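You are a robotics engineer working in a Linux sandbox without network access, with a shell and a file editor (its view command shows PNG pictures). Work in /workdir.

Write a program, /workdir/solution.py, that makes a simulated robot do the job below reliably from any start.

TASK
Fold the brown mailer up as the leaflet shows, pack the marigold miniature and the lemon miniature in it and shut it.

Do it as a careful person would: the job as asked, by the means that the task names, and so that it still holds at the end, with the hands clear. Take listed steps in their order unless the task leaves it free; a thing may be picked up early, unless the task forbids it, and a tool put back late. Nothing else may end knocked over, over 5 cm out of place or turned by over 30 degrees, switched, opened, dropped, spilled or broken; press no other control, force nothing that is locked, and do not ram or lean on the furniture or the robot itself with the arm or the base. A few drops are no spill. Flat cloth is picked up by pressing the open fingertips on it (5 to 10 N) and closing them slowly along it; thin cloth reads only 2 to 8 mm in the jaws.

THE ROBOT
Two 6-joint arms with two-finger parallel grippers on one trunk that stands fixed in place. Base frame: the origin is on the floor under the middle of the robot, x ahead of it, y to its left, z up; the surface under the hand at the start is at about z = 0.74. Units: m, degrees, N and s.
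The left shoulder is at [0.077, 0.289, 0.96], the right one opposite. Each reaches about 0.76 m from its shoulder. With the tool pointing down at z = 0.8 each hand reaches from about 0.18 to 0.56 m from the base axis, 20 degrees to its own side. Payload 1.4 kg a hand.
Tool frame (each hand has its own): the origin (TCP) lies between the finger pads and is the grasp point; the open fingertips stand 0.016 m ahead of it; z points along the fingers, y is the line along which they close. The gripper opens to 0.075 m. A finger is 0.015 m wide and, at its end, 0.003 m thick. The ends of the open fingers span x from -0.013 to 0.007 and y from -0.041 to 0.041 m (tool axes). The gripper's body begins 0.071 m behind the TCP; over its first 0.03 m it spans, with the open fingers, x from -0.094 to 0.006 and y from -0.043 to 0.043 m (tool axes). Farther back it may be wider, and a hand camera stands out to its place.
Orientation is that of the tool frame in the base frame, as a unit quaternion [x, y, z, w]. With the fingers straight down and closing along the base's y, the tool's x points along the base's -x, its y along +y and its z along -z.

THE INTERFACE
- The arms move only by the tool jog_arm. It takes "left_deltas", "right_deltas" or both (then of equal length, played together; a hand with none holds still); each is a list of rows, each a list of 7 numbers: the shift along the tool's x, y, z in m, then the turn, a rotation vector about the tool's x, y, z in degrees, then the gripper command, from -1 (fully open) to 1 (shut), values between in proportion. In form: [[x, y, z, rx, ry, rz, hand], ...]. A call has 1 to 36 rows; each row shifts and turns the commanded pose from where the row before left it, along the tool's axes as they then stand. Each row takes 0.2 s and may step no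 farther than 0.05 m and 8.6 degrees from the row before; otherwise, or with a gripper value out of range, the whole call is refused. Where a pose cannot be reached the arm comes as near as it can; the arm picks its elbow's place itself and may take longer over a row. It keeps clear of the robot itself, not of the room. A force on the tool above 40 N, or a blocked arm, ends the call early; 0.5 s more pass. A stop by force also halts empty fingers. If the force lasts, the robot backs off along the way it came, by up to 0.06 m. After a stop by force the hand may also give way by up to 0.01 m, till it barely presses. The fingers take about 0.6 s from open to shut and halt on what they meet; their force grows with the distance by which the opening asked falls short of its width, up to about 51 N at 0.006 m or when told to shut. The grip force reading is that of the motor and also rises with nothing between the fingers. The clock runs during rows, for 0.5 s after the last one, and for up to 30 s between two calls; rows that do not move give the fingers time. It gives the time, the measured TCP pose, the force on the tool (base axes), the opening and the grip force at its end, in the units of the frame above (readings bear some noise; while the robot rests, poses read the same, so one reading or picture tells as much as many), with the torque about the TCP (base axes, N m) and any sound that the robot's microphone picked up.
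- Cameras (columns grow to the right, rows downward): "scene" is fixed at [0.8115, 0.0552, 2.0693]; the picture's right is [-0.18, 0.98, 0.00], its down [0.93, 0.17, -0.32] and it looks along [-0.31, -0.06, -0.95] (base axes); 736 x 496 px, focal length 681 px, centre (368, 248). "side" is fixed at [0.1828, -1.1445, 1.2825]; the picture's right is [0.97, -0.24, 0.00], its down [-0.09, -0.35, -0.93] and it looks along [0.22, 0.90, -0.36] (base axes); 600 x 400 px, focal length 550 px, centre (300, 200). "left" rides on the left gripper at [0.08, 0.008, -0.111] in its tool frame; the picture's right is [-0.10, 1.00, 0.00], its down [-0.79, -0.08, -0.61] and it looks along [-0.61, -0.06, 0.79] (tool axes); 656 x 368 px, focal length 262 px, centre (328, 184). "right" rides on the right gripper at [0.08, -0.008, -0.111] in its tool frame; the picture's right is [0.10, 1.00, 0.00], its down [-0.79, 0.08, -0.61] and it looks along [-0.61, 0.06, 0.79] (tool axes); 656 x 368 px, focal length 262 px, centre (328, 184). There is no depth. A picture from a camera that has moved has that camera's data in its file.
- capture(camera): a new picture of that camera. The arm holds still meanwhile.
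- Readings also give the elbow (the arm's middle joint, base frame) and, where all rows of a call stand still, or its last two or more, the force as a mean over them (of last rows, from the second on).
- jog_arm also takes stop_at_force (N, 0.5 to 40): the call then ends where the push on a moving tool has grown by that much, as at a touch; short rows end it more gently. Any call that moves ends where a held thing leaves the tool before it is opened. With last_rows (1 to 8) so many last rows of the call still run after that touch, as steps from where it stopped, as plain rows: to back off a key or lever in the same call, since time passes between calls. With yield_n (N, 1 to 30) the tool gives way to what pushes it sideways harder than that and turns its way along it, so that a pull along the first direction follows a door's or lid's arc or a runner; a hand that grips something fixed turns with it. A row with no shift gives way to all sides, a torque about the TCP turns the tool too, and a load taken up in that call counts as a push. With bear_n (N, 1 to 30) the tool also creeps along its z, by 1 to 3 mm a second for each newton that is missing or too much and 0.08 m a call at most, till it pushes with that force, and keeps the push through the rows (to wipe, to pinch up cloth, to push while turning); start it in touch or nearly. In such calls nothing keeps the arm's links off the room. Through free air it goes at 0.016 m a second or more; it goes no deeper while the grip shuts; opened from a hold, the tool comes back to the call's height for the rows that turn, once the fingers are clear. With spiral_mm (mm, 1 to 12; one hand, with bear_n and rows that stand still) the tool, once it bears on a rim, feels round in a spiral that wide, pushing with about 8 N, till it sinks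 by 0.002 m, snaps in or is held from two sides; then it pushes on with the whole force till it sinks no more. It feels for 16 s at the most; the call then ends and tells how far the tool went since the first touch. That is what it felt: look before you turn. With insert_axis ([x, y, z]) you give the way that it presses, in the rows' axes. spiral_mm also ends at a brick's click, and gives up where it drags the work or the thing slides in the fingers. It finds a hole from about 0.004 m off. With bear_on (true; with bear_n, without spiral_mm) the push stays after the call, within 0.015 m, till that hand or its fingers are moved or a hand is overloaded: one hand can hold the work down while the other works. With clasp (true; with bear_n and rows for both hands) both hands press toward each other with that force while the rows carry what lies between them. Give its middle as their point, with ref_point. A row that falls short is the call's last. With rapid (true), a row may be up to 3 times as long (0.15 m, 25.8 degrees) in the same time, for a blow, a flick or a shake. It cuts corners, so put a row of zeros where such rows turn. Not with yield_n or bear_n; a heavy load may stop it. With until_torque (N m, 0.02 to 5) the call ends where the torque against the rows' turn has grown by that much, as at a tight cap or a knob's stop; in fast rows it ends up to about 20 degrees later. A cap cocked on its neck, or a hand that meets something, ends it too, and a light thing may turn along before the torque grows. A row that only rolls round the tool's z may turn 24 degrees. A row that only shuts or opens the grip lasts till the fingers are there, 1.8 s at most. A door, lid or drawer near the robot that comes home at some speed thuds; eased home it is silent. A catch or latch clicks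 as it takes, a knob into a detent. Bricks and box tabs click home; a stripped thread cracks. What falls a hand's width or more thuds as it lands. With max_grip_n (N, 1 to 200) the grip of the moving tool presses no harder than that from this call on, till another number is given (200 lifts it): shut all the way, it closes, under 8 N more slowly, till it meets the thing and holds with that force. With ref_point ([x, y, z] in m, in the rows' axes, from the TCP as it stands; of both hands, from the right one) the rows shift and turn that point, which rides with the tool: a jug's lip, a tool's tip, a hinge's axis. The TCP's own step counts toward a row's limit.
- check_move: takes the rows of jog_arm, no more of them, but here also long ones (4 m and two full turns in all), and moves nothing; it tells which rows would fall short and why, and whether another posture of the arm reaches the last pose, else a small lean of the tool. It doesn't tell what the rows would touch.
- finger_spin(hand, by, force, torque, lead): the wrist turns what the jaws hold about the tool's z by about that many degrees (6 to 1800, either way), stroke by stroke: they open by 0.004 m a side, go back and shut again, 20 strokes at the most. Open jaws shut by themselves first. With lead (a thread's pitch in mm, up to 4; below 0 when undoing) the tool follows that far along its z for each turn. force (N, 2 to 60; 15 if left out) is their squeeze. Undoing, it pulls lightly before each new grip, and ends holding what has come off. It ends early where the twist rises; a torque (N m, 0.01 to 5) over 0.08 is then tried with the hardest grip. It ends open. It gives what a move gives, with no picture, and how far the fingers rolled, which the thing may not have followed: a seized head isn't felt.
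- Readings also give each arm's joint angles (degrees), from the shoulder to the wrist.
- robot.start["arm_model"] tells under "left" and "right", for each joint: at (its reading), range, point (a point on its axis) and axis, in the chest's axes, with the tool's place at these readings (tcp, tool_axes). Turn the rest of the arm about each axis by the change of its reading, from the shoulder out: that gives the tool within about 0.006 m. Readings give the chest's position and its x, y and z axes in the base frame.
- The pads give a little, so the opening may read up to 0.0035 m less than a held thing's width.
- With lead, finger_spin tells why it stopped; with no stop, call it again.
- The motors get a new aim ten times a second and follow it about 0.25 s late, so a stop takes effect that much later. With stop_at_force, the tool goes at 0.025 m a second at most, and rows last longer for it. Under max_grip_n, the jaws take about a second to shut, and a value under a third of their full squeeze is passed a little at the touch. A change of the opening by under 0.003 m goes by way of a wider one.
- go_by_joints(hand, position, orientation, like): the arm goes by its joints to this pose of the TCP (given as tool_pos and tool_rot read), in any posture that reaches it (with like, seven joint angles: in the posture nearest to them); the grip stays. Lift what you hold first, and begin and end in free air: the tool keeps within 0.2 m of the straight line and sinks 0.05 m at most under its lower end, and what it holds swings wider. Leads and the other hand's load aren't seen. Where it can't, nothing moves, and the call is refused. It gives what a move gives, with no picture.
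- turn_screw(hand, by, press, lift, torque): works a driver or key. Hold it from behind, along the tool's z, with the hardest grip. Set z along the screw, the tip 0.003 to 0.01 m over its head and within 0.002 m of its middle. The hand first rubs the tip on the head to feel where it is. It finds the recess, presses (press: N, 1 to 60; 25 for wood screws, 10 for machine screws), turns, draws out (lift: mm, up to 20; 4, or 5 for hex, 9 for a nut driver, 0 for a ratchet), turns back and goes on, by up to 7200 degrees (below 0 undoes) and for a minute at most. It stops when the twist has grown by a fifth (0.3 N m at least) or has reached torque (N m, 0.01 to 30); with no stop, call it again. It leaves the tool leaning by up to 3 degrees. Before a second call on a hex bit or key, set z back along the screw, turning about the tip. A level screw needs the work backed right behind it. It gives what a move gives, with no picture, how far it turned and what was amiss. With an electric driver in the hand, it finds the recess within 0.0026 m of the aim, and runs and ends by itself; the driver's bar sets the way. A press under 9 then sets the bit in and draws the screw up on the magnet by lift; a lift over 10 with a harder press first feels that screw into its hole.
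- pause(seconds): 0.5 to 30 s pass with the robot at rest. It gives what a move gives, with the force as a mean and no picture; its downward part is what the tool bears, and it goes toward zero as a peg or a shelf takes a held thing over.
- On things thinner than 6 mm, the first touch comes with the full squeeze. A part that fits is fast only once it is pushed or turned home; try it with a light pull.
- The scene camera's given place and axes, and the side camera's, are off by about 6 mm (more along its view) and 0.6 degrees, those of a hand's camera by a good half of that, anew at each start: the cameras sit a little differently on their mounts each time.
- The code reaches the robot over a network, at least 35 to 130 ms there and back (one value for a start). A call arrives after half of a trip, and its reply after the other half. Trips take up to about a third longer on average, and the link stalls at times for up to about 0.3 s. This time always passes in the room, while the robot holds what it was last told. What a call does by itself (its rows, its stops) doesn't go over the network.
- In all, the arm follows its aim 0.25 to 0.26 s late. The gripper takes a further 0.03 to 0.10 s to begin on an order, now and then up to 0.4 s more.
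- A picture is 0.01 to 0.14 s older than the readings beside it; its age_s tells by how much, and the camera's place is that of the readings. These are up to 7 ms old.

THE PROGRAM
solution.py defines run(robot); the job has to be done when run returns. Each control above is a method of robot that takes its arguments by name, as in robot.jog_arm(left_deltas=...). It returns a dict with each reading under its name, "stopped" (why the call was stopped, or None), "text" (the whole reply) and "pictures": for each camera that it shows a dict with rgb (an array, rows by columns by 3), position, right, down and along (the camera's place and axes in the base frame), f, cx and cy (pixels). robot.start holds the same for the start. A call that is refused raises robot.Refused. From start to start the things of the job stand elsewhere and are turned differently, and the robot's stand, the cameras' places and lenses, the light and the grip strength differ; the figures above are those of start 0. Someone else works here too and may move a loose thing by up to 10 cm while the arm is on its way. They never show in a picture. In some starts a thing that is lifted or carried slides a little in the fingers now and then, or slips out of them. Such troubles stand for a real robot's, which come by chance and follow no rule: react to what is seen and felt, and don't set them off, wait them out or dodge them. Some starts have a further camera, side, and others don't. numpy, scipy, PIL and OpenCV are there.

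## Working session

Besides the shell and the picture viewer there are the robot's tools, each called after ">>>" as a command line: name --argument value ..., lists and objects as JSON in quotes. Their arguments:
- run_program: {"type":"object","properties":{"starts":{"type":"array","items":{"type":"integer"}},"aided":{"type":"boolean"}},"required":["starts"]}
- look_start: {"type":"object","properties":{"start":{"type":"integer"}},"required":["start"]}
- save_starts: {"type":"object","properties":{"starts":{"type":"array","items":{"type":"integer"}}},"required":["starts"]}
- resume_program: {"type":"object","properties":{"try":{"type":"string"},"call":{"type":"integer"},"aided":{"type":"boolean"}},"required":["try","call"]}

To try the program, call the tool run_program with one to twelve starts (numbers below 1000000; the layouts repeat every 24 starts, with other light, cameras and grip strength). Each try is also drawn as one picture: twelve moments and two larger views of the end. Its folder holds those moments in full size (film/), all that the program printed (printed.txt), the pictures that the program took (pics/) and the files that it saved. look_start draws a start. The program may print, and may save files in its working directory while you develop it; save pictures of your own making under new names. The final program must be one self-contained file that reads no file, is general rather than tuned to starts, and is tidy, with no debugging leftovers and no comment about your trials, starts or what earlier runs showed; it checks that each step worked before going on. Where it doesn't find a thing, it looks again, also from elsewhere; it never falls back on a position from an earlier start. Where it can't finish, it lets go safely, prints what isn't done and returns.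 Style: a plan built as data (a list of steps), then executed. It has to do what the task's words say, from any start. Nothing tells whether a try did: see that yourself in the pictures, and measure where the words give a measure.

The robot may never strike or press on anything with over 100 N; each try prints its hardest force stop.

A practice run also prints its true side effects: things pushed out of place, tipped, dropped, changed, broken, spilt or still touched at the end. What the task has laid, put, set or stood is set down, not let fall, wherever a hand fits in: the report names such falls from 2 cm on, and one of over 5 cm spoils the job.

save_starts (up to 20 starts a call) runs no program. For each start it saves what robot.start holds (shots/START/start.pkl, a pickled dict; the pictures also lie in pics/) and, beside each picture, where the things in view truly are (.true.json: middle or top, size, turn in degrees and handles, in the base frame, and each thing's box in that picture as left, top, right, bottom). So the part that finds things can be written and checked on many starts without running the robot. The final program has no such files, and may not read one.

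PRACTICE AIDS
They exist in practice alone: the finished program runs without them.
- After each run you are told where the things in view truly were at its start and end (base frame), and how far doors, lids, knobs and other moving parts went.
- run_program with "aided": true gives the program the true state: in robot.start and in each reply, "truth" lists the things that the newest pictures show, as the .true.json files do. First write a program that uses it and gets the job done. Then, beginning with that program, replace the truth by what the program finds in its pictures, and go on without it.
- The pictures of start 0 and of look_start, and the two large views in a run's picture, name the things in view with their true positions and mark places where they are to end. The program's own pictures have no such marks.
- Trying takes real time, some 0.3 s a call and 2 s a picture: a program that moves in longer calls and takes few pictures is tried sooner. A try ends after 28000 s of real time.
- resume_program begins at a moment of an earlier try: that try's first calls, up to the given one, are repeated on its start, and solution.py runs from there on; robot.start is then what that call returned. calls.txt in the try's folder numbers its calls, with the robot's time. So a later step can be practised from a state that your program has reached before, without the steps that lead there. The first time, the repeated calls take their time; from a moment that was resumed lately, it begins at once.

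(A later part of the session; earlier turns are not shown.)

```bash
cd /workdir && cat src/5_fold.py src/7_lid.py
```

```text
# ---------------------------------------------------------------- folding

UP = vec(0, 0, 1)


class Flap:
    """Fingertip places on a panel that lies toward `out` from its hinge when flat."""

    def __init__(self, hinge, out, height=0):
        self.hinge, self.out = vec(*hinge, height), vec(*out, 0)

    def directions(self, angle):
        c, s = cos_sin(angle)
        return self.out * c + UP * s, UP * c - self.out * s

    def behind(self, angle, radius, lean, force=0):
        along, onward = self.directions(angle)
        return At(*self.hinge + radius * along - 3 * onward, lean, push=force * onward)

    def on_edge(self, angle, radius, start, lean, force):
        """On the flap's edge, which the fingertip met at the given start, pressing toward the hinge."""
        along, onward = self.directions(angle)
        return At(*start + radius * (along - self.out), lean, push=1.5 * (angle > 0) * onward - force * along)


DRAG_SPOTS = (((176, 0), (-176, 0)), ((112, 78), (-112, -78)), ((-112, 78), (112, -78)),
              ((60, 170), (-50, -80)), ((-60, 170), (50, -80)), ((0, 170), (0, -76)))
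ON_BACK_WALL = (0, 92, (0, 48, 0))
ON_LID = (0, 196, (0, 40, 0))
ON_FLAP = (166, 0, (30, 0, 0), 75)
INSIDE = (42, -7, (12, -32, -90))
ASTRIDE_WALL = (0, -26, -90)

# The ear's angle and the lean of the finger that pushes it there
EAR_SWEEPS = {
    "back": ((-20, 32, 8, 210), (10, 32, 8, 210), (35, 40, -8, 225), (60, 40, -24, 225),
             (80, 40, -32, 225), (100, 40, -32, 225), (125, 32, -32, 212), (152, 24, -32, 200)),
    "front": ((-20, 0, -40, 210), (10, 8, -40, 210), (35, 16, -40, 210), (60, 24, -32, 210),
              (80, 32, -24, 210), (100, 32, -16, 210), (125, 32, -8, 210), (152, 32, 0, 210)),
}


class Folder(Watcher):
    @property
    def lid_hand(self):
        return self.left if self.mailer.axes[1, 1] > 0 else self.right

    def drag_blank(self, goal):
        """Press two fingers on the blank and slide it toward a place, by a turn of 50 degrees at most."""
        mailer = self.mailer
        turn, shift = np.clip(1.1 * wrap(goal["yaw"] - mailer["yaw"]), -50, 50), goal.centre - mailer.centre
        pairs = np.array([[(*spot, 0) for spot in pair[::k]] for pair in DRAG_SPOTS for k in (1, -1)]) / 1000
        pair = max(pairs, key=lambda pair: (yawed(mailer["yaw"] + turn / 2) @ unit(pair[0] - pair[1]))[1])

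        def spot(hand, t):
            return mailer.centre + shift * t + yawed(mailer["yaw"] + turn * t) @ pair[self.hands.index(hand)]

        def place(hand, t, z, press=0, pull=0):
            return hand.upright(spot(hand, t) + UP * z / 1000, pull * unit(spot(hand, t + 0.01) - spot(hand, t)) - press * UP)

        self.together({hand: [place(hand, 0, 60), place(hand, 0, 12)] for hand in self.hands}, step=FAST)
        for hand in self.hands:
            hand.settle()
        self.together({hand: [place(hand, 0, 1), place(hand, 0, 1, 7)] for hand in self.hands}, step=CREEP)
        self.together({hand: [place(hand, t, 1, 7, 3) for t in np.linspace(0, 1, 9)] for hand in self.hands}, step=0.004)
        self.together({hand: [hand.upright(hand.fingertips), hand.upright(hand.fingertips + 0.06 * UP)] for hand in self.hands}, step=SLOW)

    def lay_sideways(self):
        self.look()
        goal = Mailer(dict(x=0.39, y=-0.01, yaw=0) if wrap(self.mailer["yaw"] + 90) > 0 else dict(x=0.39, y=0.01, yaw=180))
        for _ in range(6):
            if np.linalg.norm(goal.centre - self.mailer.centre) < 0.015 and abs(wrap(goal["yaw"] - self.mailer["yaw"])) < 5:
                return
            self.drag_blank(goal)
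            self.look()

    def lift_edge(self, hand, flap, radius, heading, rows):
        """Press the flat of the finger on a flat flap's edge and raise the flap by friction. The rows give
        the flap's angle, the finger's lean over it and the force."""
        def lean(tilt):
            return (*-tilt * flap.out[:2], heading)

        edge = flap.hinge + (radius + 2) * flap.out
        hand.go(At(*edge + 14 * flap.out + 30 * UP, lean(10)), step=0.03)
        edge[2] = hand.feel(*(edge + 14 * flap.out)[:2], lean(10)) - 0.6
        hand.go(At(*edge + 2 * flap.out, lean(10)), flap.on_edge(0, radius, edge, lean(10), 10), step=CREEP)
        hand.go(*(flap.on_edge(0, radius, edge, lean(10), force) for force in (2, rows[0][2])), step=CREEP)
        miss = (hand.tip - edge) @ flap.out + 2
        if abs(miss) > 8:
            raise Trouble("the finger did not meet the flap's edge")
        edge += min(miss, 0) * flap.out
        hand.go(*(flap.on_edge(angle, radius, edge, lean(tilt), force) for angle, tilt, force in rows), step=0.006)
        self.link.wait(3)
        hand.go(flap.on_edge(rows[-1][0] - 6, radius, edge, lean(0), 1), At(*edge + 14 * flap.out + 85 * UP, lean(-8)),
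                At(*edge + 30 * flap.out + 55 * UP, lean(-22)), step=0.012)

    def lift_base(self):
        """Hold the back wall down and raise the base by the front wall's edge, so that a finger fits under it."""
        holder, hand = self.lid_hand, self.other(self.lid_hand)
        self.together({hand: [At(-25, -150, 90, (0, 10, 180))],
                       holder: [At(0, 150, 110, ON_BACK_WALL[2]), At(0, 92, 35, ON_BACK_WALL[2])]}, step=FAST)
        holder.hold_down(*ON_BACK_WALL)
        self.look()
        self.lift_edge(hand, Flap((-25, 53.5), (0, -1)), 160.2, 180,
                       ((1, 10, 7), (2, 10, 7), (3.5, 10, 7), (6, 10, 7), (15, 10, 7), (27, 6, 7), (46, 0, 5.5)))

    def crease_back(self):
        """Fold the base over onto the lid, far enough for the crease to stay square."""
        holder, hand = self.lid_hand, self.other(self.lid_hand)
        base = Flap((-10, 53.5), (0, -1))

        def sweep(*rows, step):
            hand.go(*(base.behind(angle, radius, (0, -tilt, 180), force) for angle, radius, tilt, force in rows), step=step)

        hand.go(At(-10, -130, 22, (0, -38, 180)), At(-10, -115, 18, (0, -40, 180)))
        hand.settle()
        hand.go(At(-10, -84, 16, (0, -40, 180)), step=0.012)
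        sweep((20, 133, 40, 1), (40, 130, 40, 1), (55, 128, 40, 2), (85, 128, 40, 2), (100, 128, 38, 2), (122, 128, 32, 2), step=0.012)
        self.link.wait(5)
        sweep((102, 128, 36, 0), (82, 128, 40, 0), (62, 128, 42, 0), (52, 120, 46, 0), step=BRISK)
        holder.ease_off()
        holder.go(At(0, 110, 22, ON_BACK_WALL[2]), At(0, 196, 22, ON_LID[2]))
        holder.hold_down(*ON_LID, force=14)
        sweep((50, 78, 50, 0), (70, 60, 48, 1), (90, 54, 44, 2), (110, 52, 38, 3), (125, 52, 32, 4), (140, 52, 26, 5), step=SLOW)
        sweep((152, 52, 22, 8), step=0.004)
        self.link.wait(5)
        sweep((135, 52, 26, 0), (120, 54, 32, 0), (100, 60, 42, 0), (75, 68, 48, 0), (60, 108, 42, 0), step=0.015)
        holder.ease_off()

    def stand_up(self):
        """Pinch the front wall, tip the mailer back onto its base and turn its lid away from the robot."""
        hand, other, mailer = self.lid_hand, self.other(self.lid_hand), self.mailer
        self.together({hand: [At(24, 200, 120, (0, 30, 0)), At(24, 130, 195, (0, 26, 0), 75)],
                       other: [At(0, -100, 130, (0, -30, 180)), At(0, -220, 150, (0, -10, 180))]}, step=0.03)
        self.look()
        base = Flap((24, 53.5), (0, -1))

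        def astride(radius, tilt, gap):
            return At(*base.hinge + radius * base.directions(mailer["tilt"])[0], (0, tilt, 0), gap)

        hand.go(astride(190, 24, 75))
        hand.settle()
        hand.go(astride(160, 20, 75), astride(128, 14, 75), step=0.012)
        hand.grip(0)
        hand.settle()
        up_the_wall = hand.tip[2] - 106

        def holding(angle, tilt, force=0, height=0, gap=0):
            along = base.directions(angle)[0]
            return At(*base.hinge + 107 * along + up_the_wall * vec(0, *cos_sin(90 - tilt)) + height * UP, (0, tilt, 0), gap, push=-force * along)

        hand.go(holding(85, 12, 3), holding(70, 8, 3), holding(55, 6, 2), holding(40, 4, 1), holding(25, 3), holding(10, 3),
                holding(0, 3, height=3), step=0.01)
        change = dict(x=0.41 - mailer["x"], y=-mailer["y"], yaw=wrap(-90 - mailer["yaw"]))
        frames = [Mailer({key: mailer[key] + t * by for key, by in change.items()}) for t in np.linspace(0, 1, 10)]
        hand.go(*(hand.pose_at(holding(0, 3, height=3), frame) for frame in frames[1:]), step=0.012, turn=5)
        mailer.update(frames[-1], back=85, front=45)
        hand.go(holding(0, 3, height=1))
        hand.grip(75)
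        hand.go(At(24, -65, 80, (0, 0, 0), 75))
        self.together({each: [At(230, -60, 130, (20, -4, -60))] for each in self.hands}, step=0.03)
        self.look()

    def hold_flap(self, hand):
        hand.go(At(200, -20, 100, *ON_FLAP[2:]), At(*ON_FLAP[:2], 35, *ON_FLAP[2:]), step=FAST)
        hand.hold_down(*ON_FLAP, force=20)

    def leave_flap(self, hand):
        hand.ease_off()
        hand.go(At(200, -20, 100, *ON_FLAP[2:]), At(200, -30, 100, (25, -10, -60)))

    def hold_inside(self, hand):
        lean = INSIDE[2]
        hand.go(At(170, -50, 100, lean), At(42, -50, 80, lean), At(42, -18, 22, lean), step=0.025)
        hand.hold_down(*INSIDE)

    def leave_inside(self, hand):
        lean = INSIDE[2]
        hand.ease_off()
        hand.go(At(42, -18, 22, lean), At(42, -50, 80, lean), At(170, -50, 100, lean))

    def crease_front(self):
        hand, wall = self.right, Flap((20, -53.5), (0, -1))

        def sweep(*rows, step):
            hand.go(*(wall.behind(angle, radius, (8, -tilt, 0), force) for angle, radius, tilt, force in rows), step=step)

        self.hold_flap(self.left)
        self.look()
        hand.go(At(120, -100, 100, (15, -10, -15)), At(20, -115, 60, (8, -12, 0)), At(20, -112, 24, (8, -14, 0)), step=FAST)
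        hand.settle()
        sweep((35, 42, 14, 0), (60, 40, 14, 3), (90, 40, 14, 4), (115, 40, 14, 4), (135, 40, 12, 5), step=SLOW)
        sweep((150, 40, 10, 7), step=0.004)
        self.link.wait(5)
        sweep((135, 38, 12, 0), (110, 38, 14, 0), (85, 40, 14, 0), (65, 44, 14, 0), (65, 85, 10, 0), step=0.012)
        hand.go(At(170, -60, 100, (25, -8, -60)), At(200, -20, 90, (32, -10, -100)), step=FAST)
        self.leave_flap(self.left)

    def fold_ear(self, hand, which):
        """Sweep an ear round with the very tip of the finger, low down, where it does not tip its wall."""
        side = 1 if which == "back" else -1

        def behind(angle, lean_u, lean_v, heading, force=0):
            c, s = cos_sin(angle)
            back = vec(s, side * c, 0)
            corners = 1000 * block((-7, 6), (-3, 3), (0,)) @ attitude(lean_u, lean_v, heading).T
            place = (vec(88.3, side * 53.5, 7 + 3 * max(s, 0) - corners[:, 2].min()) + np.interp(angle, (55, 152), (30, 34)) * vec(c, -side * s, 0)
                     + (0.75 - (corners @ back).min()) * back)
            return At(*place, (lean_u, lean_v, heading), push=-force * back)

        sweep = EAR_SWEEPS[which]
        lean = sweep[0][1:]
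        if which == "back":
            hand.go(At(190, 30, 70, lean), At(175, 80, 40, lean), At(160, 84, 14, lean), step=0.025)
            hand.settle()
            hand.go(At(122, 84, 12, lean), step=0.012)
        else:
            hand.go(At(175, -30, 60, (20, -25, 212)), At(165, -70, 50, lean), At(125, -86, 35, lean), At(118, -82, 14, lean), step=0.025)
            hand.settle()
        hand.go(*(behind(*row, 2 * (row[0] > 0)) for row in sweep[:6]), step=0.007, turn=4)
        hand.go(*(behind(*row, 2) for row in sweep[6:]), step=CREEP)
        self.link.wait(4)
        hand.go(*(behind(*row) for row in sweep[6:3:-1]), step=SLOW)
        hand.go(At(150, 10 if which == "back" else -25, 35, sweep[4][1:]))

    def fold_ears(self, hand):
        self.hold_inside(self.other(hand))
        self.look()
        self.nudge_back(hand)
        self.fold_ear(hand, "back")
        self.fold_ear(hand, "front")
        hand.go(At(190, -20, 90, (30, -10, -100)))
        self.leave_inside(self.other(hand))

    def nudge_back(self, hand):
        """The back wall stays where it is pushed within some degrees: push it upright by the wing."""
        lean = (48, -6, -88)
        hand.go(At(200, 20, 90, (40, -4, -100)), At(185, 112, 95, lean), At(104, 112, 95, lean), step=0.025)
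        hand.settle()
        hand.go(At(104, 42, 100, lean), step=0.01)
        hand.go(At(104, 75, 100, lean), At(190, 75, 95, lean), At(200, 20, 90, (35, -4, -110)))

    def nudge_front(self, hand):
        lean = (32, -18, 205)
        hand.go(At(170, -50, 70, lean), At(125, -90, 50, lean), At(72, -88, 38, lean), step=0.025)
        hand.go(At(72, -52, 38, lean), step=SLOW)
        hand.go(At(72, -80, 40, lean), At(130, -85, 60, lean), At(190, -30, 90, (30, -10, -100)))

    def lift_side(self, hand):
        """Raise the side flap by its edge, so that a finger fits under it."""
        hand.go(At(230, 0, 80, (10, 0, -90)), step=0.03)
        self.lift_edge(hand, Flap((90.8, 0), (1, 0)), 111.2, -90,
                       ((1.5, 10, 6), (3, 10, 6), (5, 10, 6), (9, 10, 6), (20, 10, 5), (35, 5, 4), (47, 0, 3)))

    def raise_side(self, hand):
        flap = Flap((90.8, -9), (1, 0))

        def sweep(*rows, step):
            hand.go(*(flap.behind(angle, radius, (*lean, -90), force) for angle, radius, lean, force in rows), step=step)

        hand.go(At(220, -9, 18, (40, 0, -90)))
        hand.settle()
        hand.go(At(182, -9, 13, (40, 0, -90)), step=0.012)
        sweep((25, 90, (42, 0), 1), (45, 90, (44, -5), 1), (65, 88, (44, -10), 1), (88, 80, (42, -14), 1), step=0.012)
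        self.link.wait(3)
        sweep((60, 90, (44, -10), 0), (32, 100, (42, -4), 0), step=BRISK)

    def roll_side(self, hand):
        """Roll the inner wall over the ears with the inner jaw, near its edge; the outer jaw backs the wall."""
        def inner_jaw(outer, bend, radius, lean_u, lean_v, gap, force=0):
            wall = Flap((90.8, -9), (1, 0))
            knee = wall.hinge + 54.8 * wall.directions(outer)[0] + 4.6 * wall.directions(outer + bend / 2)[0]
            along, onward = wall.directions(outer + bend)
            return At(*knee + radius * along - 3 * onward, (lean_u, lean_v, -90), gap, 1, force * onward)

        hand.go(inner_jaw(30, 10, 42, 42, -4, 50))
        hand.grip(50)
        hand.settle()
        hand.go(inner_jaw(50, 12, 42, 44, -8, 50, 1), inner_jaw(70, 14, 42, 44, -12, 50, 1), inner_jaw(88, 16, 43, 42, -16, 50, 1), step=0.01)
        hand.go(inner_jaw(90, 35, 43, 36, -22, 50, 2), inner_jaw(90, 55, 42, 30, -24, 50, 2), step=0.006)
        hand.go(inner_jaw(90, 75, 41, 22, -26, 50, 2), inner_jaw(90, 90, 40, 16, -26, 50, 2), step=0.006)
        hand.go(*(inner_jaw(90, bend, 39, lean, -26, gap, 1) for bend, lean, gap in
                  ((102, 12, 47), (114, 8, 44), (124, 5, 40), (133, 2, 36))), step=0.004)
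        hand.go(*(inner_jaw(90, bend, 39, lean, -26, gap, 1) for bend, lean, gap in
                  ((141, 0, 32), (148, 0, 28), (155, 0, 24), (161, 0, 20))), step=0.004)
        hand.go(*(At(92.5 - gap / 2, -9, 16, ASTRIDE_WALL, gap) for gap in (16, 12, 9)))

    def lock_side(self, hand):
        """Squeeze the doubled wall shut, then slide a light grip down it till its tabs click into their slots."""
        astride, clicks = At(88.5, -9, 18, ASTRIDE_WALL), self.link.clicks
        for squeeze in (7, 10, 5):
            hand.go(astride._replace(gap=11))
            hand.grip(0, max_grip_n=30)
            hand.go(astride, astride._replace(z=8, push=(0, 0, -1.5 * squeeze)), step=0.003, max_grip_n=squeeze)
            hand.go(astride._replace(z=8), step=SLOW)
            hand.grip(11, max_grip_n=200)
            if self.link.clicks > clicks:
                break
        hand.grip(24)
        hand.go(At(88, -40, 80, ASTRIDE_WALL, 24), At(170, -40, 110, (20, -15, -90), 24))
        return self.link.clicks > clicks


# ---------------------------------------------------------------- the lid

ON_SIDE_WALL = At(88.5, -28, 30, (0, -36, -90))
FROM_THE_SIDE = (54, 0, 180)


class Shutter(Folder):
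    def pinch_wall(self, hand):
        above = ON_SIDE_WALL._replace(v=-40, z=78, gap=28)
        hand.go(At(170, -50, 100, (12, -30, -90), 28), above, step=0.03)
        hand.settle()
        hand.go(ON_SIDE_WALL._replace(gap=28), step=0.012)
        hand.grip(0)
        hand.go(ON_SIDE_WALL._replace(push=(0, 0, -6)))

    def leave_wall(self, hand):
        hand.go(ON_SIDE_WALL)
        hand.grip(28)
        hand.go(ON_SIDE_WALL._replace(v=-40, z=78, gap=28), At(170, -50, 100, (12, -30, -90), 28))

    def lid(self):
        return Flap((0, 53.5 + 54.1 * cos_sin(self.mailer["back"])[0]), (0, 1), 54.7)

    def crease_tuck(self, hand):
        """Pinch the tuck flap from the side and twist it about its crease."""
        mailer, lid = self.mailer, self.lid()
        standing = mailer["back"] + mailer["lid"]

        def holding(angle, bend, gap=0, back=0):
            crease = lid.hinge + 104.5 * lid.directions(angle)[0]
            pose = hand.pose_at(At(*crease + vec(52 + 0.8 * back, 0, 21 + 0.6 * back), FROM_THE_SIDE, gap))
            pivot, turn = mailer.centre + mailer.axes @ crease / 1000, turn_by(mailer.axes[:, 0] * (angle + bend - 90))
            return Pose(pivot + turn @ (pose.position - pivot), turn @ pose.axes, gap)

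        hand.go(At(200, -10, 170, (35, -5, 215), 44), holding(standing, 0, 44, 70), step=0.03)
        hand.settle()
        hand.go(holding(standing, 0, 44), step=0.012)
        hand.grip(0)
        hand.go(*(holding(np.interp(bend, (0, 100), (standing, 86)), bend) for bend in range(10, 101, 10)), turn=5)
        self.link.wait(3)
        hand.go(*(holding(np.interp(bend, (55, 100), (92, 86)), bend) for bend in (85, 70, 55)), turn=6)
        hand.grip(30)
        hand.go(holding(92, 55, 30, 80))

    def crease_wing(self, hand):
        """Roll a wing round with one jaw, then squeeze it flat on the lid, so that it springs back to square."""
        mailer, lid = self.mailer, self.lid()
        root = lid.hinge + 38 * lid.directions(mailer["back"] + mailer["lid"])[0] + vec(82.4, 0, 0)

        def front_jaw(angle, radius, gap, force=0, give=0):
            c, s = cos_sin(angle)
            onward = vec(-s, -c, 0)
            tip = root + radius * vec(c, -s, 0) - np.interp(angle, (60, 130), (4, 1)) * onward + vec(0, gap / 2 - give, 0)
            return At(*tip, FROM_THE_SIDE, gap, push=force * onward)

        hand.go(At(210, 30, 140, (45, 0, 195), 46), At(185, 100, 110, FROM_THE_SIDE, 46), step=0.03)
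        hand.settle()
        hand.go(front_jaw(-30, 34, 46))
        hand.go(*(front_jaw(angle, 31, 46, 2, give) for angle, give in ((0, 0), (25, 4), (50, 5), (70, 3), (90, 0))), step=0.006)
        hand.go(*(front_jaw(angle, 31, gap, 2) for angle, gap in ((102, 42), (114, 36), (125, 30), (135, 26), (143, 22))), step=0.004)
        hand.go(*(At(*root + vec(-28, 3 - gap / 2, 0), FROM_THE_SIDE, gap) for gap in (17, 12, 8)))
        hand.grip(0, max_grip_n=15)
        hand.grip(30, max_grip_n=200)
        hand.go(At(*root + vec(-20, -12, 0), FROM_THE_SIDE, 30), At(*root + vec(20, -14, 12), FROM_THE_SIDE, 30), At(210, 10, 140, (45, 0, 195), 30))

    def shut_lid(self, hand):
        """Bring the lid down by the tuck flap, squeeze the two together till the flap is in, and press home."""
        lid = self.lid()

        def on_tuck(angle, bend):
            along, onward = lid.directions(angle + bend)
            return lid.hinge + 104.5 * lid.directions(angle)[0] + 28 * along - 0.75 * onward

        def on_lid(angle):
            along, onward = lid.directions(angle)
            return lid.hinge + 73 * along - 0.75 * onward

        def by_tip(tip, side, tilt, gap, press=0):
            return At(*tip + side * gap / 2 * vec(0, *cos_sin(tilt)), (0, -tilt, 0), gap, push=(0, 0, -press))

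        def astride(angle, bend):
            front, rear = on_tuck(angle, bend), on_lid(angle)
            span = rear - front
            return by_tip(front, 1, np.degrees(np.arctan2(span[2], span[1])), np.linalg.norm(span), 1.5)

        standing, bend = self.mailer["back"] + self.mailer["lid"], self.mailer["tuck"]
        above = on_tuck(standing, bend) + 35 * UP
        hand.go(At(170, -10, 215, (10, -8, -40), 52), by_tip(above, 1, 8, 52), step=0.03)
        hand.settle()
        hand.go(by_tip(on_tuck(standing, bend), 1, 8, 52), step=SLOW)
        hand.go(*(by_tip(on_tuck(angle, bend), 1, tilt, 52, 2) for angle, bend, tilt in
                  ((max(standing, 100), 75, 8), (112, 78, 6), (124, 76, 4), (135, 74, 2))), step=0.006)
        hand.go(astride(144, 72), step=0.004)
        hand.go(*(astride(*row) for row in ((145, 80), (146, 88), (147, 96), (148, 103), (149, 109))), step=0.003)
        hand.go(*(astride(angle, 109) for angle in (155, 162)), step=0.004)
        hand.go(*(by_tip(on_lid(angle), -1, tilt, gap, 2) for angle, tilt, gap in
                  ((164, 24, 39), (166, 19, 43), (168, 14, 47), (170, 9, 52), (172, 4, 58), (176, 0, 64))), step=0.003)
        hand.go(by_tip(on_lid(181), -1, 0, 64, 8), step=0.003)
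        self.link.wait(6)
        hand.go(by_tip(on_lid(181), -1, 0, 64), by_tip(on_lid(181) + 25 * UP, -1, 0, 64), step=CREEP)
        hand.go(At(170, -10, 150, (10, -8, -40), 64), step=0.03)
```

```bash
cd /workdir && cat dev/dbg.py; cat solution.py; cat o.sh s.sh; cat off/lid.sh; cat off/t.py
```

```text
"development harness: logs every call, lets the truth stand in for look(), resumes from a logged state"
import sys,os,pickle,inspect,copy,time
import numpy as np, core
from core import *
np.set_printoptions(precision=1,suppress=True,linewidth=200)
def P(*a):
    with open('out.txt','a') as f: print(*a,file=f)
SHORT={'front':'F','back':'B','lid':'L','tuck':'T'}
for s in('left','right'):
    for a,b in(('front ear','fe'),('back ear','be'),('wing','w'),('outer','o'),('top','t'),('inner','i')): SHORT[f'{s} {a}']=s[0]+b
LONG={v:k for k,v in SHORT.items()}
def key(n): return n[13:].replace('wall top','top').replace(' wall','').replace(' flap','').replace('lid wing','wing')
MID={k:(np.min(p.outline,0)+np.max(p.outline,0))/2 for k,p in PANELS.items()}
def chain(k): return [] if k=='base' else [k]+chain(PANELS[k].parent)
def loadlog(d):
    o=[]
    with open('/workdir/runs/'+d+'/log.pkl','rb') as f:
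        while True:
            try: o.append(pickle.load(f))
            except EOFError: return o
def variant(): return int(os.getcwd().split('start')[-1])//24
class Halt(Exception): pass
SKIP=('link','mailer','left','right','hands','robot')
class Dev:
    def __init__(s,robot,resume=None,truth=True,cams=None):
        s.job=j=JOB[0](robot) if not resume else JOB[0](type('R',(),dict(start={'pictures':{},**robot.start})))
        j.link.robot=s.robot=robot; s.fake=type(robot).__name__=='Fake'; s.n=0; s.true=Mailer(); s.gauge=(np.zeros(3),0.); s.things={}; s.shown={}; s.cams=cams; s.t0=time.time()
        if resume:
            e=[e for e in loadlog(resume[0]) if e['n']==resume[1]][-1]; s.n=e['n']; s.gauge=e['gauge']; s.true.update(e['true']); s.things=e['things']
            j.mailer.update(e['mailer']); j.link.readings={**e['readings'],**robot.start}; vars(j).update(e['job'])
            for h in j.hands: vars(h).update(e['hands'][h.name])
        s.absorb(robot.start); real=j.link.call; look=j.look
        def call(control,**kw):
            try: r=real(control,**kw)
            except Trouble as t: P('   REFUSED',str(t)[:300]); raise
            s.n+=1; s.absorb(r); s.log(control,kw,r); s.dump(control,kw); return r
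        j.link.call=call
        def cheat(*a,**kw):
            if truth=='only':
                s.job.view('scene') if not s.fake else None; r=1
            else: r=look(*a,**kw); s.compare()
            if truth: j.mailer.update(s.true)
            s.dump('look',{}); return r
        j.look=cheat
        cal=j.calibrate_all
        def calibrate_all():
            cal(); s.gauge=(np.zeros(3),0.); s.absorb(j.link.readings,s.first); t=s.true; d=wrap(j.mailer['yaw']-t['yaw']); s.gauge=(j.mailer.centre-yawed(d)@t.centre,d); s.absorb(j.link.readings,s.first)
            P('gauge',1000*(j.mailer.centre-vec(*s.first[0]['centre'])),round(d,1),*[f'\n {h.name} {h.offsets} {h.shift*1000} {h.mount[:3]*1000} {h.mount[3:]}' for h in j.hands]); s.dump('cal',{})
        j.calibrate_all=calibrate_all; s.first=[t for t in robot.start.get('truth',[]) if t['name']=='brown mailer']
    def dump(s,control,kw):
        j=s.job
        e=dict(n=s.n,control=control,camera=kw.get('camera'),gauge=s.gauge,true=dict(s.true),things=s.things,mailer=dict(j.mailer),readings={k:v for k,v in j.link.readings.items() if k not in('pictures','text','arm_model')},
               job={k:v for k,v in vars(j).items() if k not in SKIP and not callable(v)},hands={h.name:{k:v for k,v in vars(h).items() if k not in SKIP} for h in j.hands},where=s.where())
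        with open('log.pkl','ab') as f: pickle.dump(e,f)
    def g(s,p): return s.gauge[0]+yawed(s.gauge[1])@vec(*p)
    def absorb(s,r,truth=None):
        T=truth or r.get('truth') or []; m=s.true; parts={key(t['name']):t for t in T if 'now' in t}
        m.update({k:t['now'] for k,t in parts.items()})
        for t in T:
            if 'miniature' in t['name']: s.things={**s.things,t['name'].split()[0]:(*s.g(t['centre']),t['yaw']+s.gauge[1],t['tilt'])}
            if t['name']=='brown mailer':
                m['yaw']=wrap(t['yaw']+s.gauge[1]); c=s.g(t['centre']); s.tilt=t['tilt']; m['tilt']=0
                if t['tilt']>3:
                    # lying on the back wall: the yaw comes from the hinges
                    ax=[p['axis'] for k,p in parts.items() if k in('back','lid','tuck') and 'axis' in p]+[-vec(*p['axis']) for k,p in parts.items() if k=='front' and 'axis' in p]
                    if ax: m['yaw']=wrap(np.degrees(np.arctan2(ax[0][1],ax[0][0]))+s.gauge[1])
                    if abs(t['tilt']-m['back'])<12: m['tilt']=t['tilt']; c=c-m.axes@vec(0,0.0535*(1-cos_sin(t['tilt'])[0]),0)
                m['x'],m['y']=c[:2]; s.z=c[2]
        miss=sorted({p for k in parts for p in chain(k) if p not in parts})
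        if miss and getattr(s,'tilt',9)<3 and all('centre' in t for t in parts.values()):
            x0=vec(*[m[k] for k in miss])
            def res(x):
                pl=Mailer({**m,**dict(zip(miss,x))}).placings(); return np.r_[np.concatenate([1000*(placed(pl[k],MID[k])-s.g(t['centre'])) for k,t in parts.items()]),0.05*(x-x0)]
            m.update(zip(miss,least_squares(res,x0,max_nfev=6).x))
    def where(s):
        f=sys._getframe(); o=[]
        while f:
            if f.f_code.co_filename.endswith('core.py') and f.f_code.co_name not in('call','play','go','together','sweep','<genexpr>','<listcomp>','view','wait'): o.append(f'{f.f_code.co_name}')
            f=f.f_back
        return '<'.join(o[:2])
    def rel(s):
        m,t=s.job.mailer,s.true; d=1000*m.axes.T@(t.centre-m.centre); return d[0],d[1],wrap(t['yaw']-m['yaw'])
    def compare(s):
        m,t=s.job.mailer,s.true; P('   look err %.1f %.1f %.1f'%s.rel(),' '.join(f'{SHORT.get(k,k)}={t[k]:.0f}{m[k]-t[k]:+.0f}' for k in(*SHORT,'tilt') if abs(m[k]-t[k])>3))
    def state(s): return ' '.join(f'{SHORT[k]}={s.true[k]:.0f}' for k in SHORT if abs(s.true[k])>1.5)
    def log(s,control,kw,r):
        j=s.job
        if r.get('stopped'): P('   STOP:',r['stopped'][:140])
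        extra=[l for l in r['text'].split('\n') if l and not l.startswith(('stopped in','time','left_','right_','chest','truth','taken','stops so far')) and 'joints allow' not in l]
        if extra: P('   >>',str(extra)[:260])
        if control=='capture': return
        ch={k:s.true[k] for k in SHORT if abs(s.true[k]-s.shown.get(k,0))>2.5}; s.shown.update(ch)
        o=f"[{s.n} {r['time']:.0f}s] {s.where()}{' wait' if control=='pause' else ''}: "+' '.join(f'{SHORT[k]}={v:.0f}' for k,v in ch.items()); d=s.rel()
        if max(map(abs,d))>1.5 or getattr(s,'tilt',0): o+=' box(%.0f %.0f %.0f t%.0f)'%(*d,getattr(s,'tilt',0))
        for h in j.hands:
            if h.name+'_deltas' in kw: o+=' %s(%.0f %.0f %.1f) F(%.0f %.0f %.0f)'%(h.name[0],*h.tip,*j.mailer.axes.T@h.force*[-h.sign,1,1])+(' o%.1f'%h.opening if h.opening>0.5 else '')
        if s.fake: o+='  '+s.robot.report(); s.robot.shot(f'{s.n} {s.where()[:20]}')
        P(o)
    def mark(s,tag=''): P(f"== [{s.n}] {tag} ({s.true['x']:.3f} {s.true['y']:.3f} {s.true['yaw']:.0f}) {s.state()}  real {time.time()-s.t0:.0f}s")
    def do(s,*steps):
        for st in steps:
            n,*a=st.split(':'); getattr(s.job,n)(*[getattr(s.job,x) if x in('left','right') else eval(x) if x[-1].isdigit() else x for x in a]); s.mark(st)
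    def need(s,**k):
        if any(s.true[LONG[n]]<v for n,v in k.items()): P('NOT MET',k); raise Halt
JOB=[getattr(core,'Job',None) or core.Shutter]
def guard(f):
    def run(robot):
        try: f(robot)
        except Halt: P('HALT')
        except Trouble as e: P('TROUBLE',str(e)[:200])
    return run
import sys; sys.path.insert(0,'/workdir/dev')
from dbg import *
@guard
def run(robot):
    d=Dev(robot,('066_start4',244),truth='only'); j=d.job; h=j.right
    d.do('lock_side:right','leave_inside:left','look')
#!/bin/bash
# o.sh [pattern to drop] [width] [lines] [run]
n=${4:-$(ls /workdir/runs | tail -1 | cut -c1-3)}
for d in /workdir/runs/${n}_*; do echo "#### $(basename $d)"; grep -v -E "${1:-zzzz}" $d/out.txt | cut -c1-${2:-150} | tail -${3:-70}; done
#!/bin/bash
n=${1:-$(ls /workdir/runs | tail -1 | cut -c1-3)}
date +%T; for d in /workdir/runs/${n}_*; do echo "### $(basename $d)"; grep -E "${2:-^==|STOP|>>|TROUBLE|NOT MET|REFUSED|gauge|^ left|^ right}" $d/out.txt | cut -c1-170; done
#!/bin/bash
# lid.sh stages extra-angles [more args]
st=$1; ex=$2; shift; shift
python /workdir/off/t.py $st x=0.435 "ang={'B':87,'F':85,'L':6,'lfe':89,'lbe':89,'rfe':89,'rbe':89,'lo':90,'lt':90,'li':90,'ro':90,'rt':90,'ri':90,$ex}" "minis=((0.435,0.035,90),(0.435,-0.035,90))" "$@" 2>&1 | sed -E 's/(lfe|lbe|rfe|rbe|lo|lt|li|ro|rt|ri)=[0-9]+ //g' | cut -c1-200
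import sys,os; sys.path.insert(0,'/workdir/dev'); os.chdir('/workdir/off'); os.system('python /workdir/build.py')
from sim import Fake
import dbg,core,numpy as np; dbg.P=print; dbg.Dev.dump=lambda *a:None
core.SAG[:]=0; core.PLAY[:]=0
a=dict(yaw=-90,x=0.41,y=0,seed=None,ang=None,only=None,views=((-25,35),),cols=4,size=330,span=0.46,err=0.3,minis=())
for s in sys.argv[2:]: k,v=s.split('=',1); a[k]=eval(v)
r=Fake(c=(a['x'],a['y']),yaw=a['yaw'],seed=a['seed'],ang=a['ang'],err=a['err'],minis=a['minis']); d=dbg.Dev(r,truth='only'); d.job.look()
for h in d.job.hands: h.gap=0; h.start_afresh()
try: d.do(*sys.argv[1].split(','))
except core.Trouble as e: print('TROUBLE',e,d.where()); import traceback; print([f'{f.name}:{f.lineno}' for f in traceback.extract_tb(e.__traceback__)])
if a['only']!=0: r.sheet(views=a['views'],only=a['only'],cols=a['cols'],size=a['size'],span=a['span'])
```

```bash
cd /workdir && ls runs/067_start4 runs/067_start4/film runs/067_start4/pics | head -60; cat z.py; cat off/sim.py
```

```text
runs/067_start4:
calls.txt
film
film.png
log.pkl
out.txt
pics
printed.txt
solution.py

runs/067_start4/film:
00_460s.png
01_460s.png
02_485s.png
03_485s.png
04_485s.png
05_511s.png
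06_511s.png
07_528s.png
08_528s.png
09_528s.png
10_528s.png
11_528s.png

runs/067_start4/pics:
307_scene.json
307_scene.png
"z.py cam x0 y0 x1 y1 scale cols [last n]: crops of the last run's pictures"
import sys,cv2,glob,numpy as np
cam=sys.argv[1]; x0,y0,x1,y1=map(int,sys.argv[2:6]); k=float(sys.argv[6]); cols=int(sys.argv[7]); d=sys.argv[9] if len(sys.argv)>9 else sorted(glob.glob('runs/*'))[-1]
f=sorted(glob.glob(d+f'/pics/*{cam}.png'))[-int(sys.argv[8]):]
T=[]
for x in f:
    i=cv2.resize(cv2.imread(x)[y0:y1,x0:x1],None,fx=k,fy=k,interpolation=cv2.INTER_CUBIC if k>1 else cv2.INTER_AREA); i=(255*(i/255)**0.7).astype('u1'); cv2.putText(i,x.split('/')[-1][:3],(3,12),0,0.45,(0,255,255)); T.append(i)
T+=[T[0]*0]*(-len(T)%cols); cv2.imwrite('v/a.jpg',np.vstack([np.hstack(T[i:i+cols]) for i in range(0,len(T),cols)]))cat: off/sim.py: No such file or directory
```

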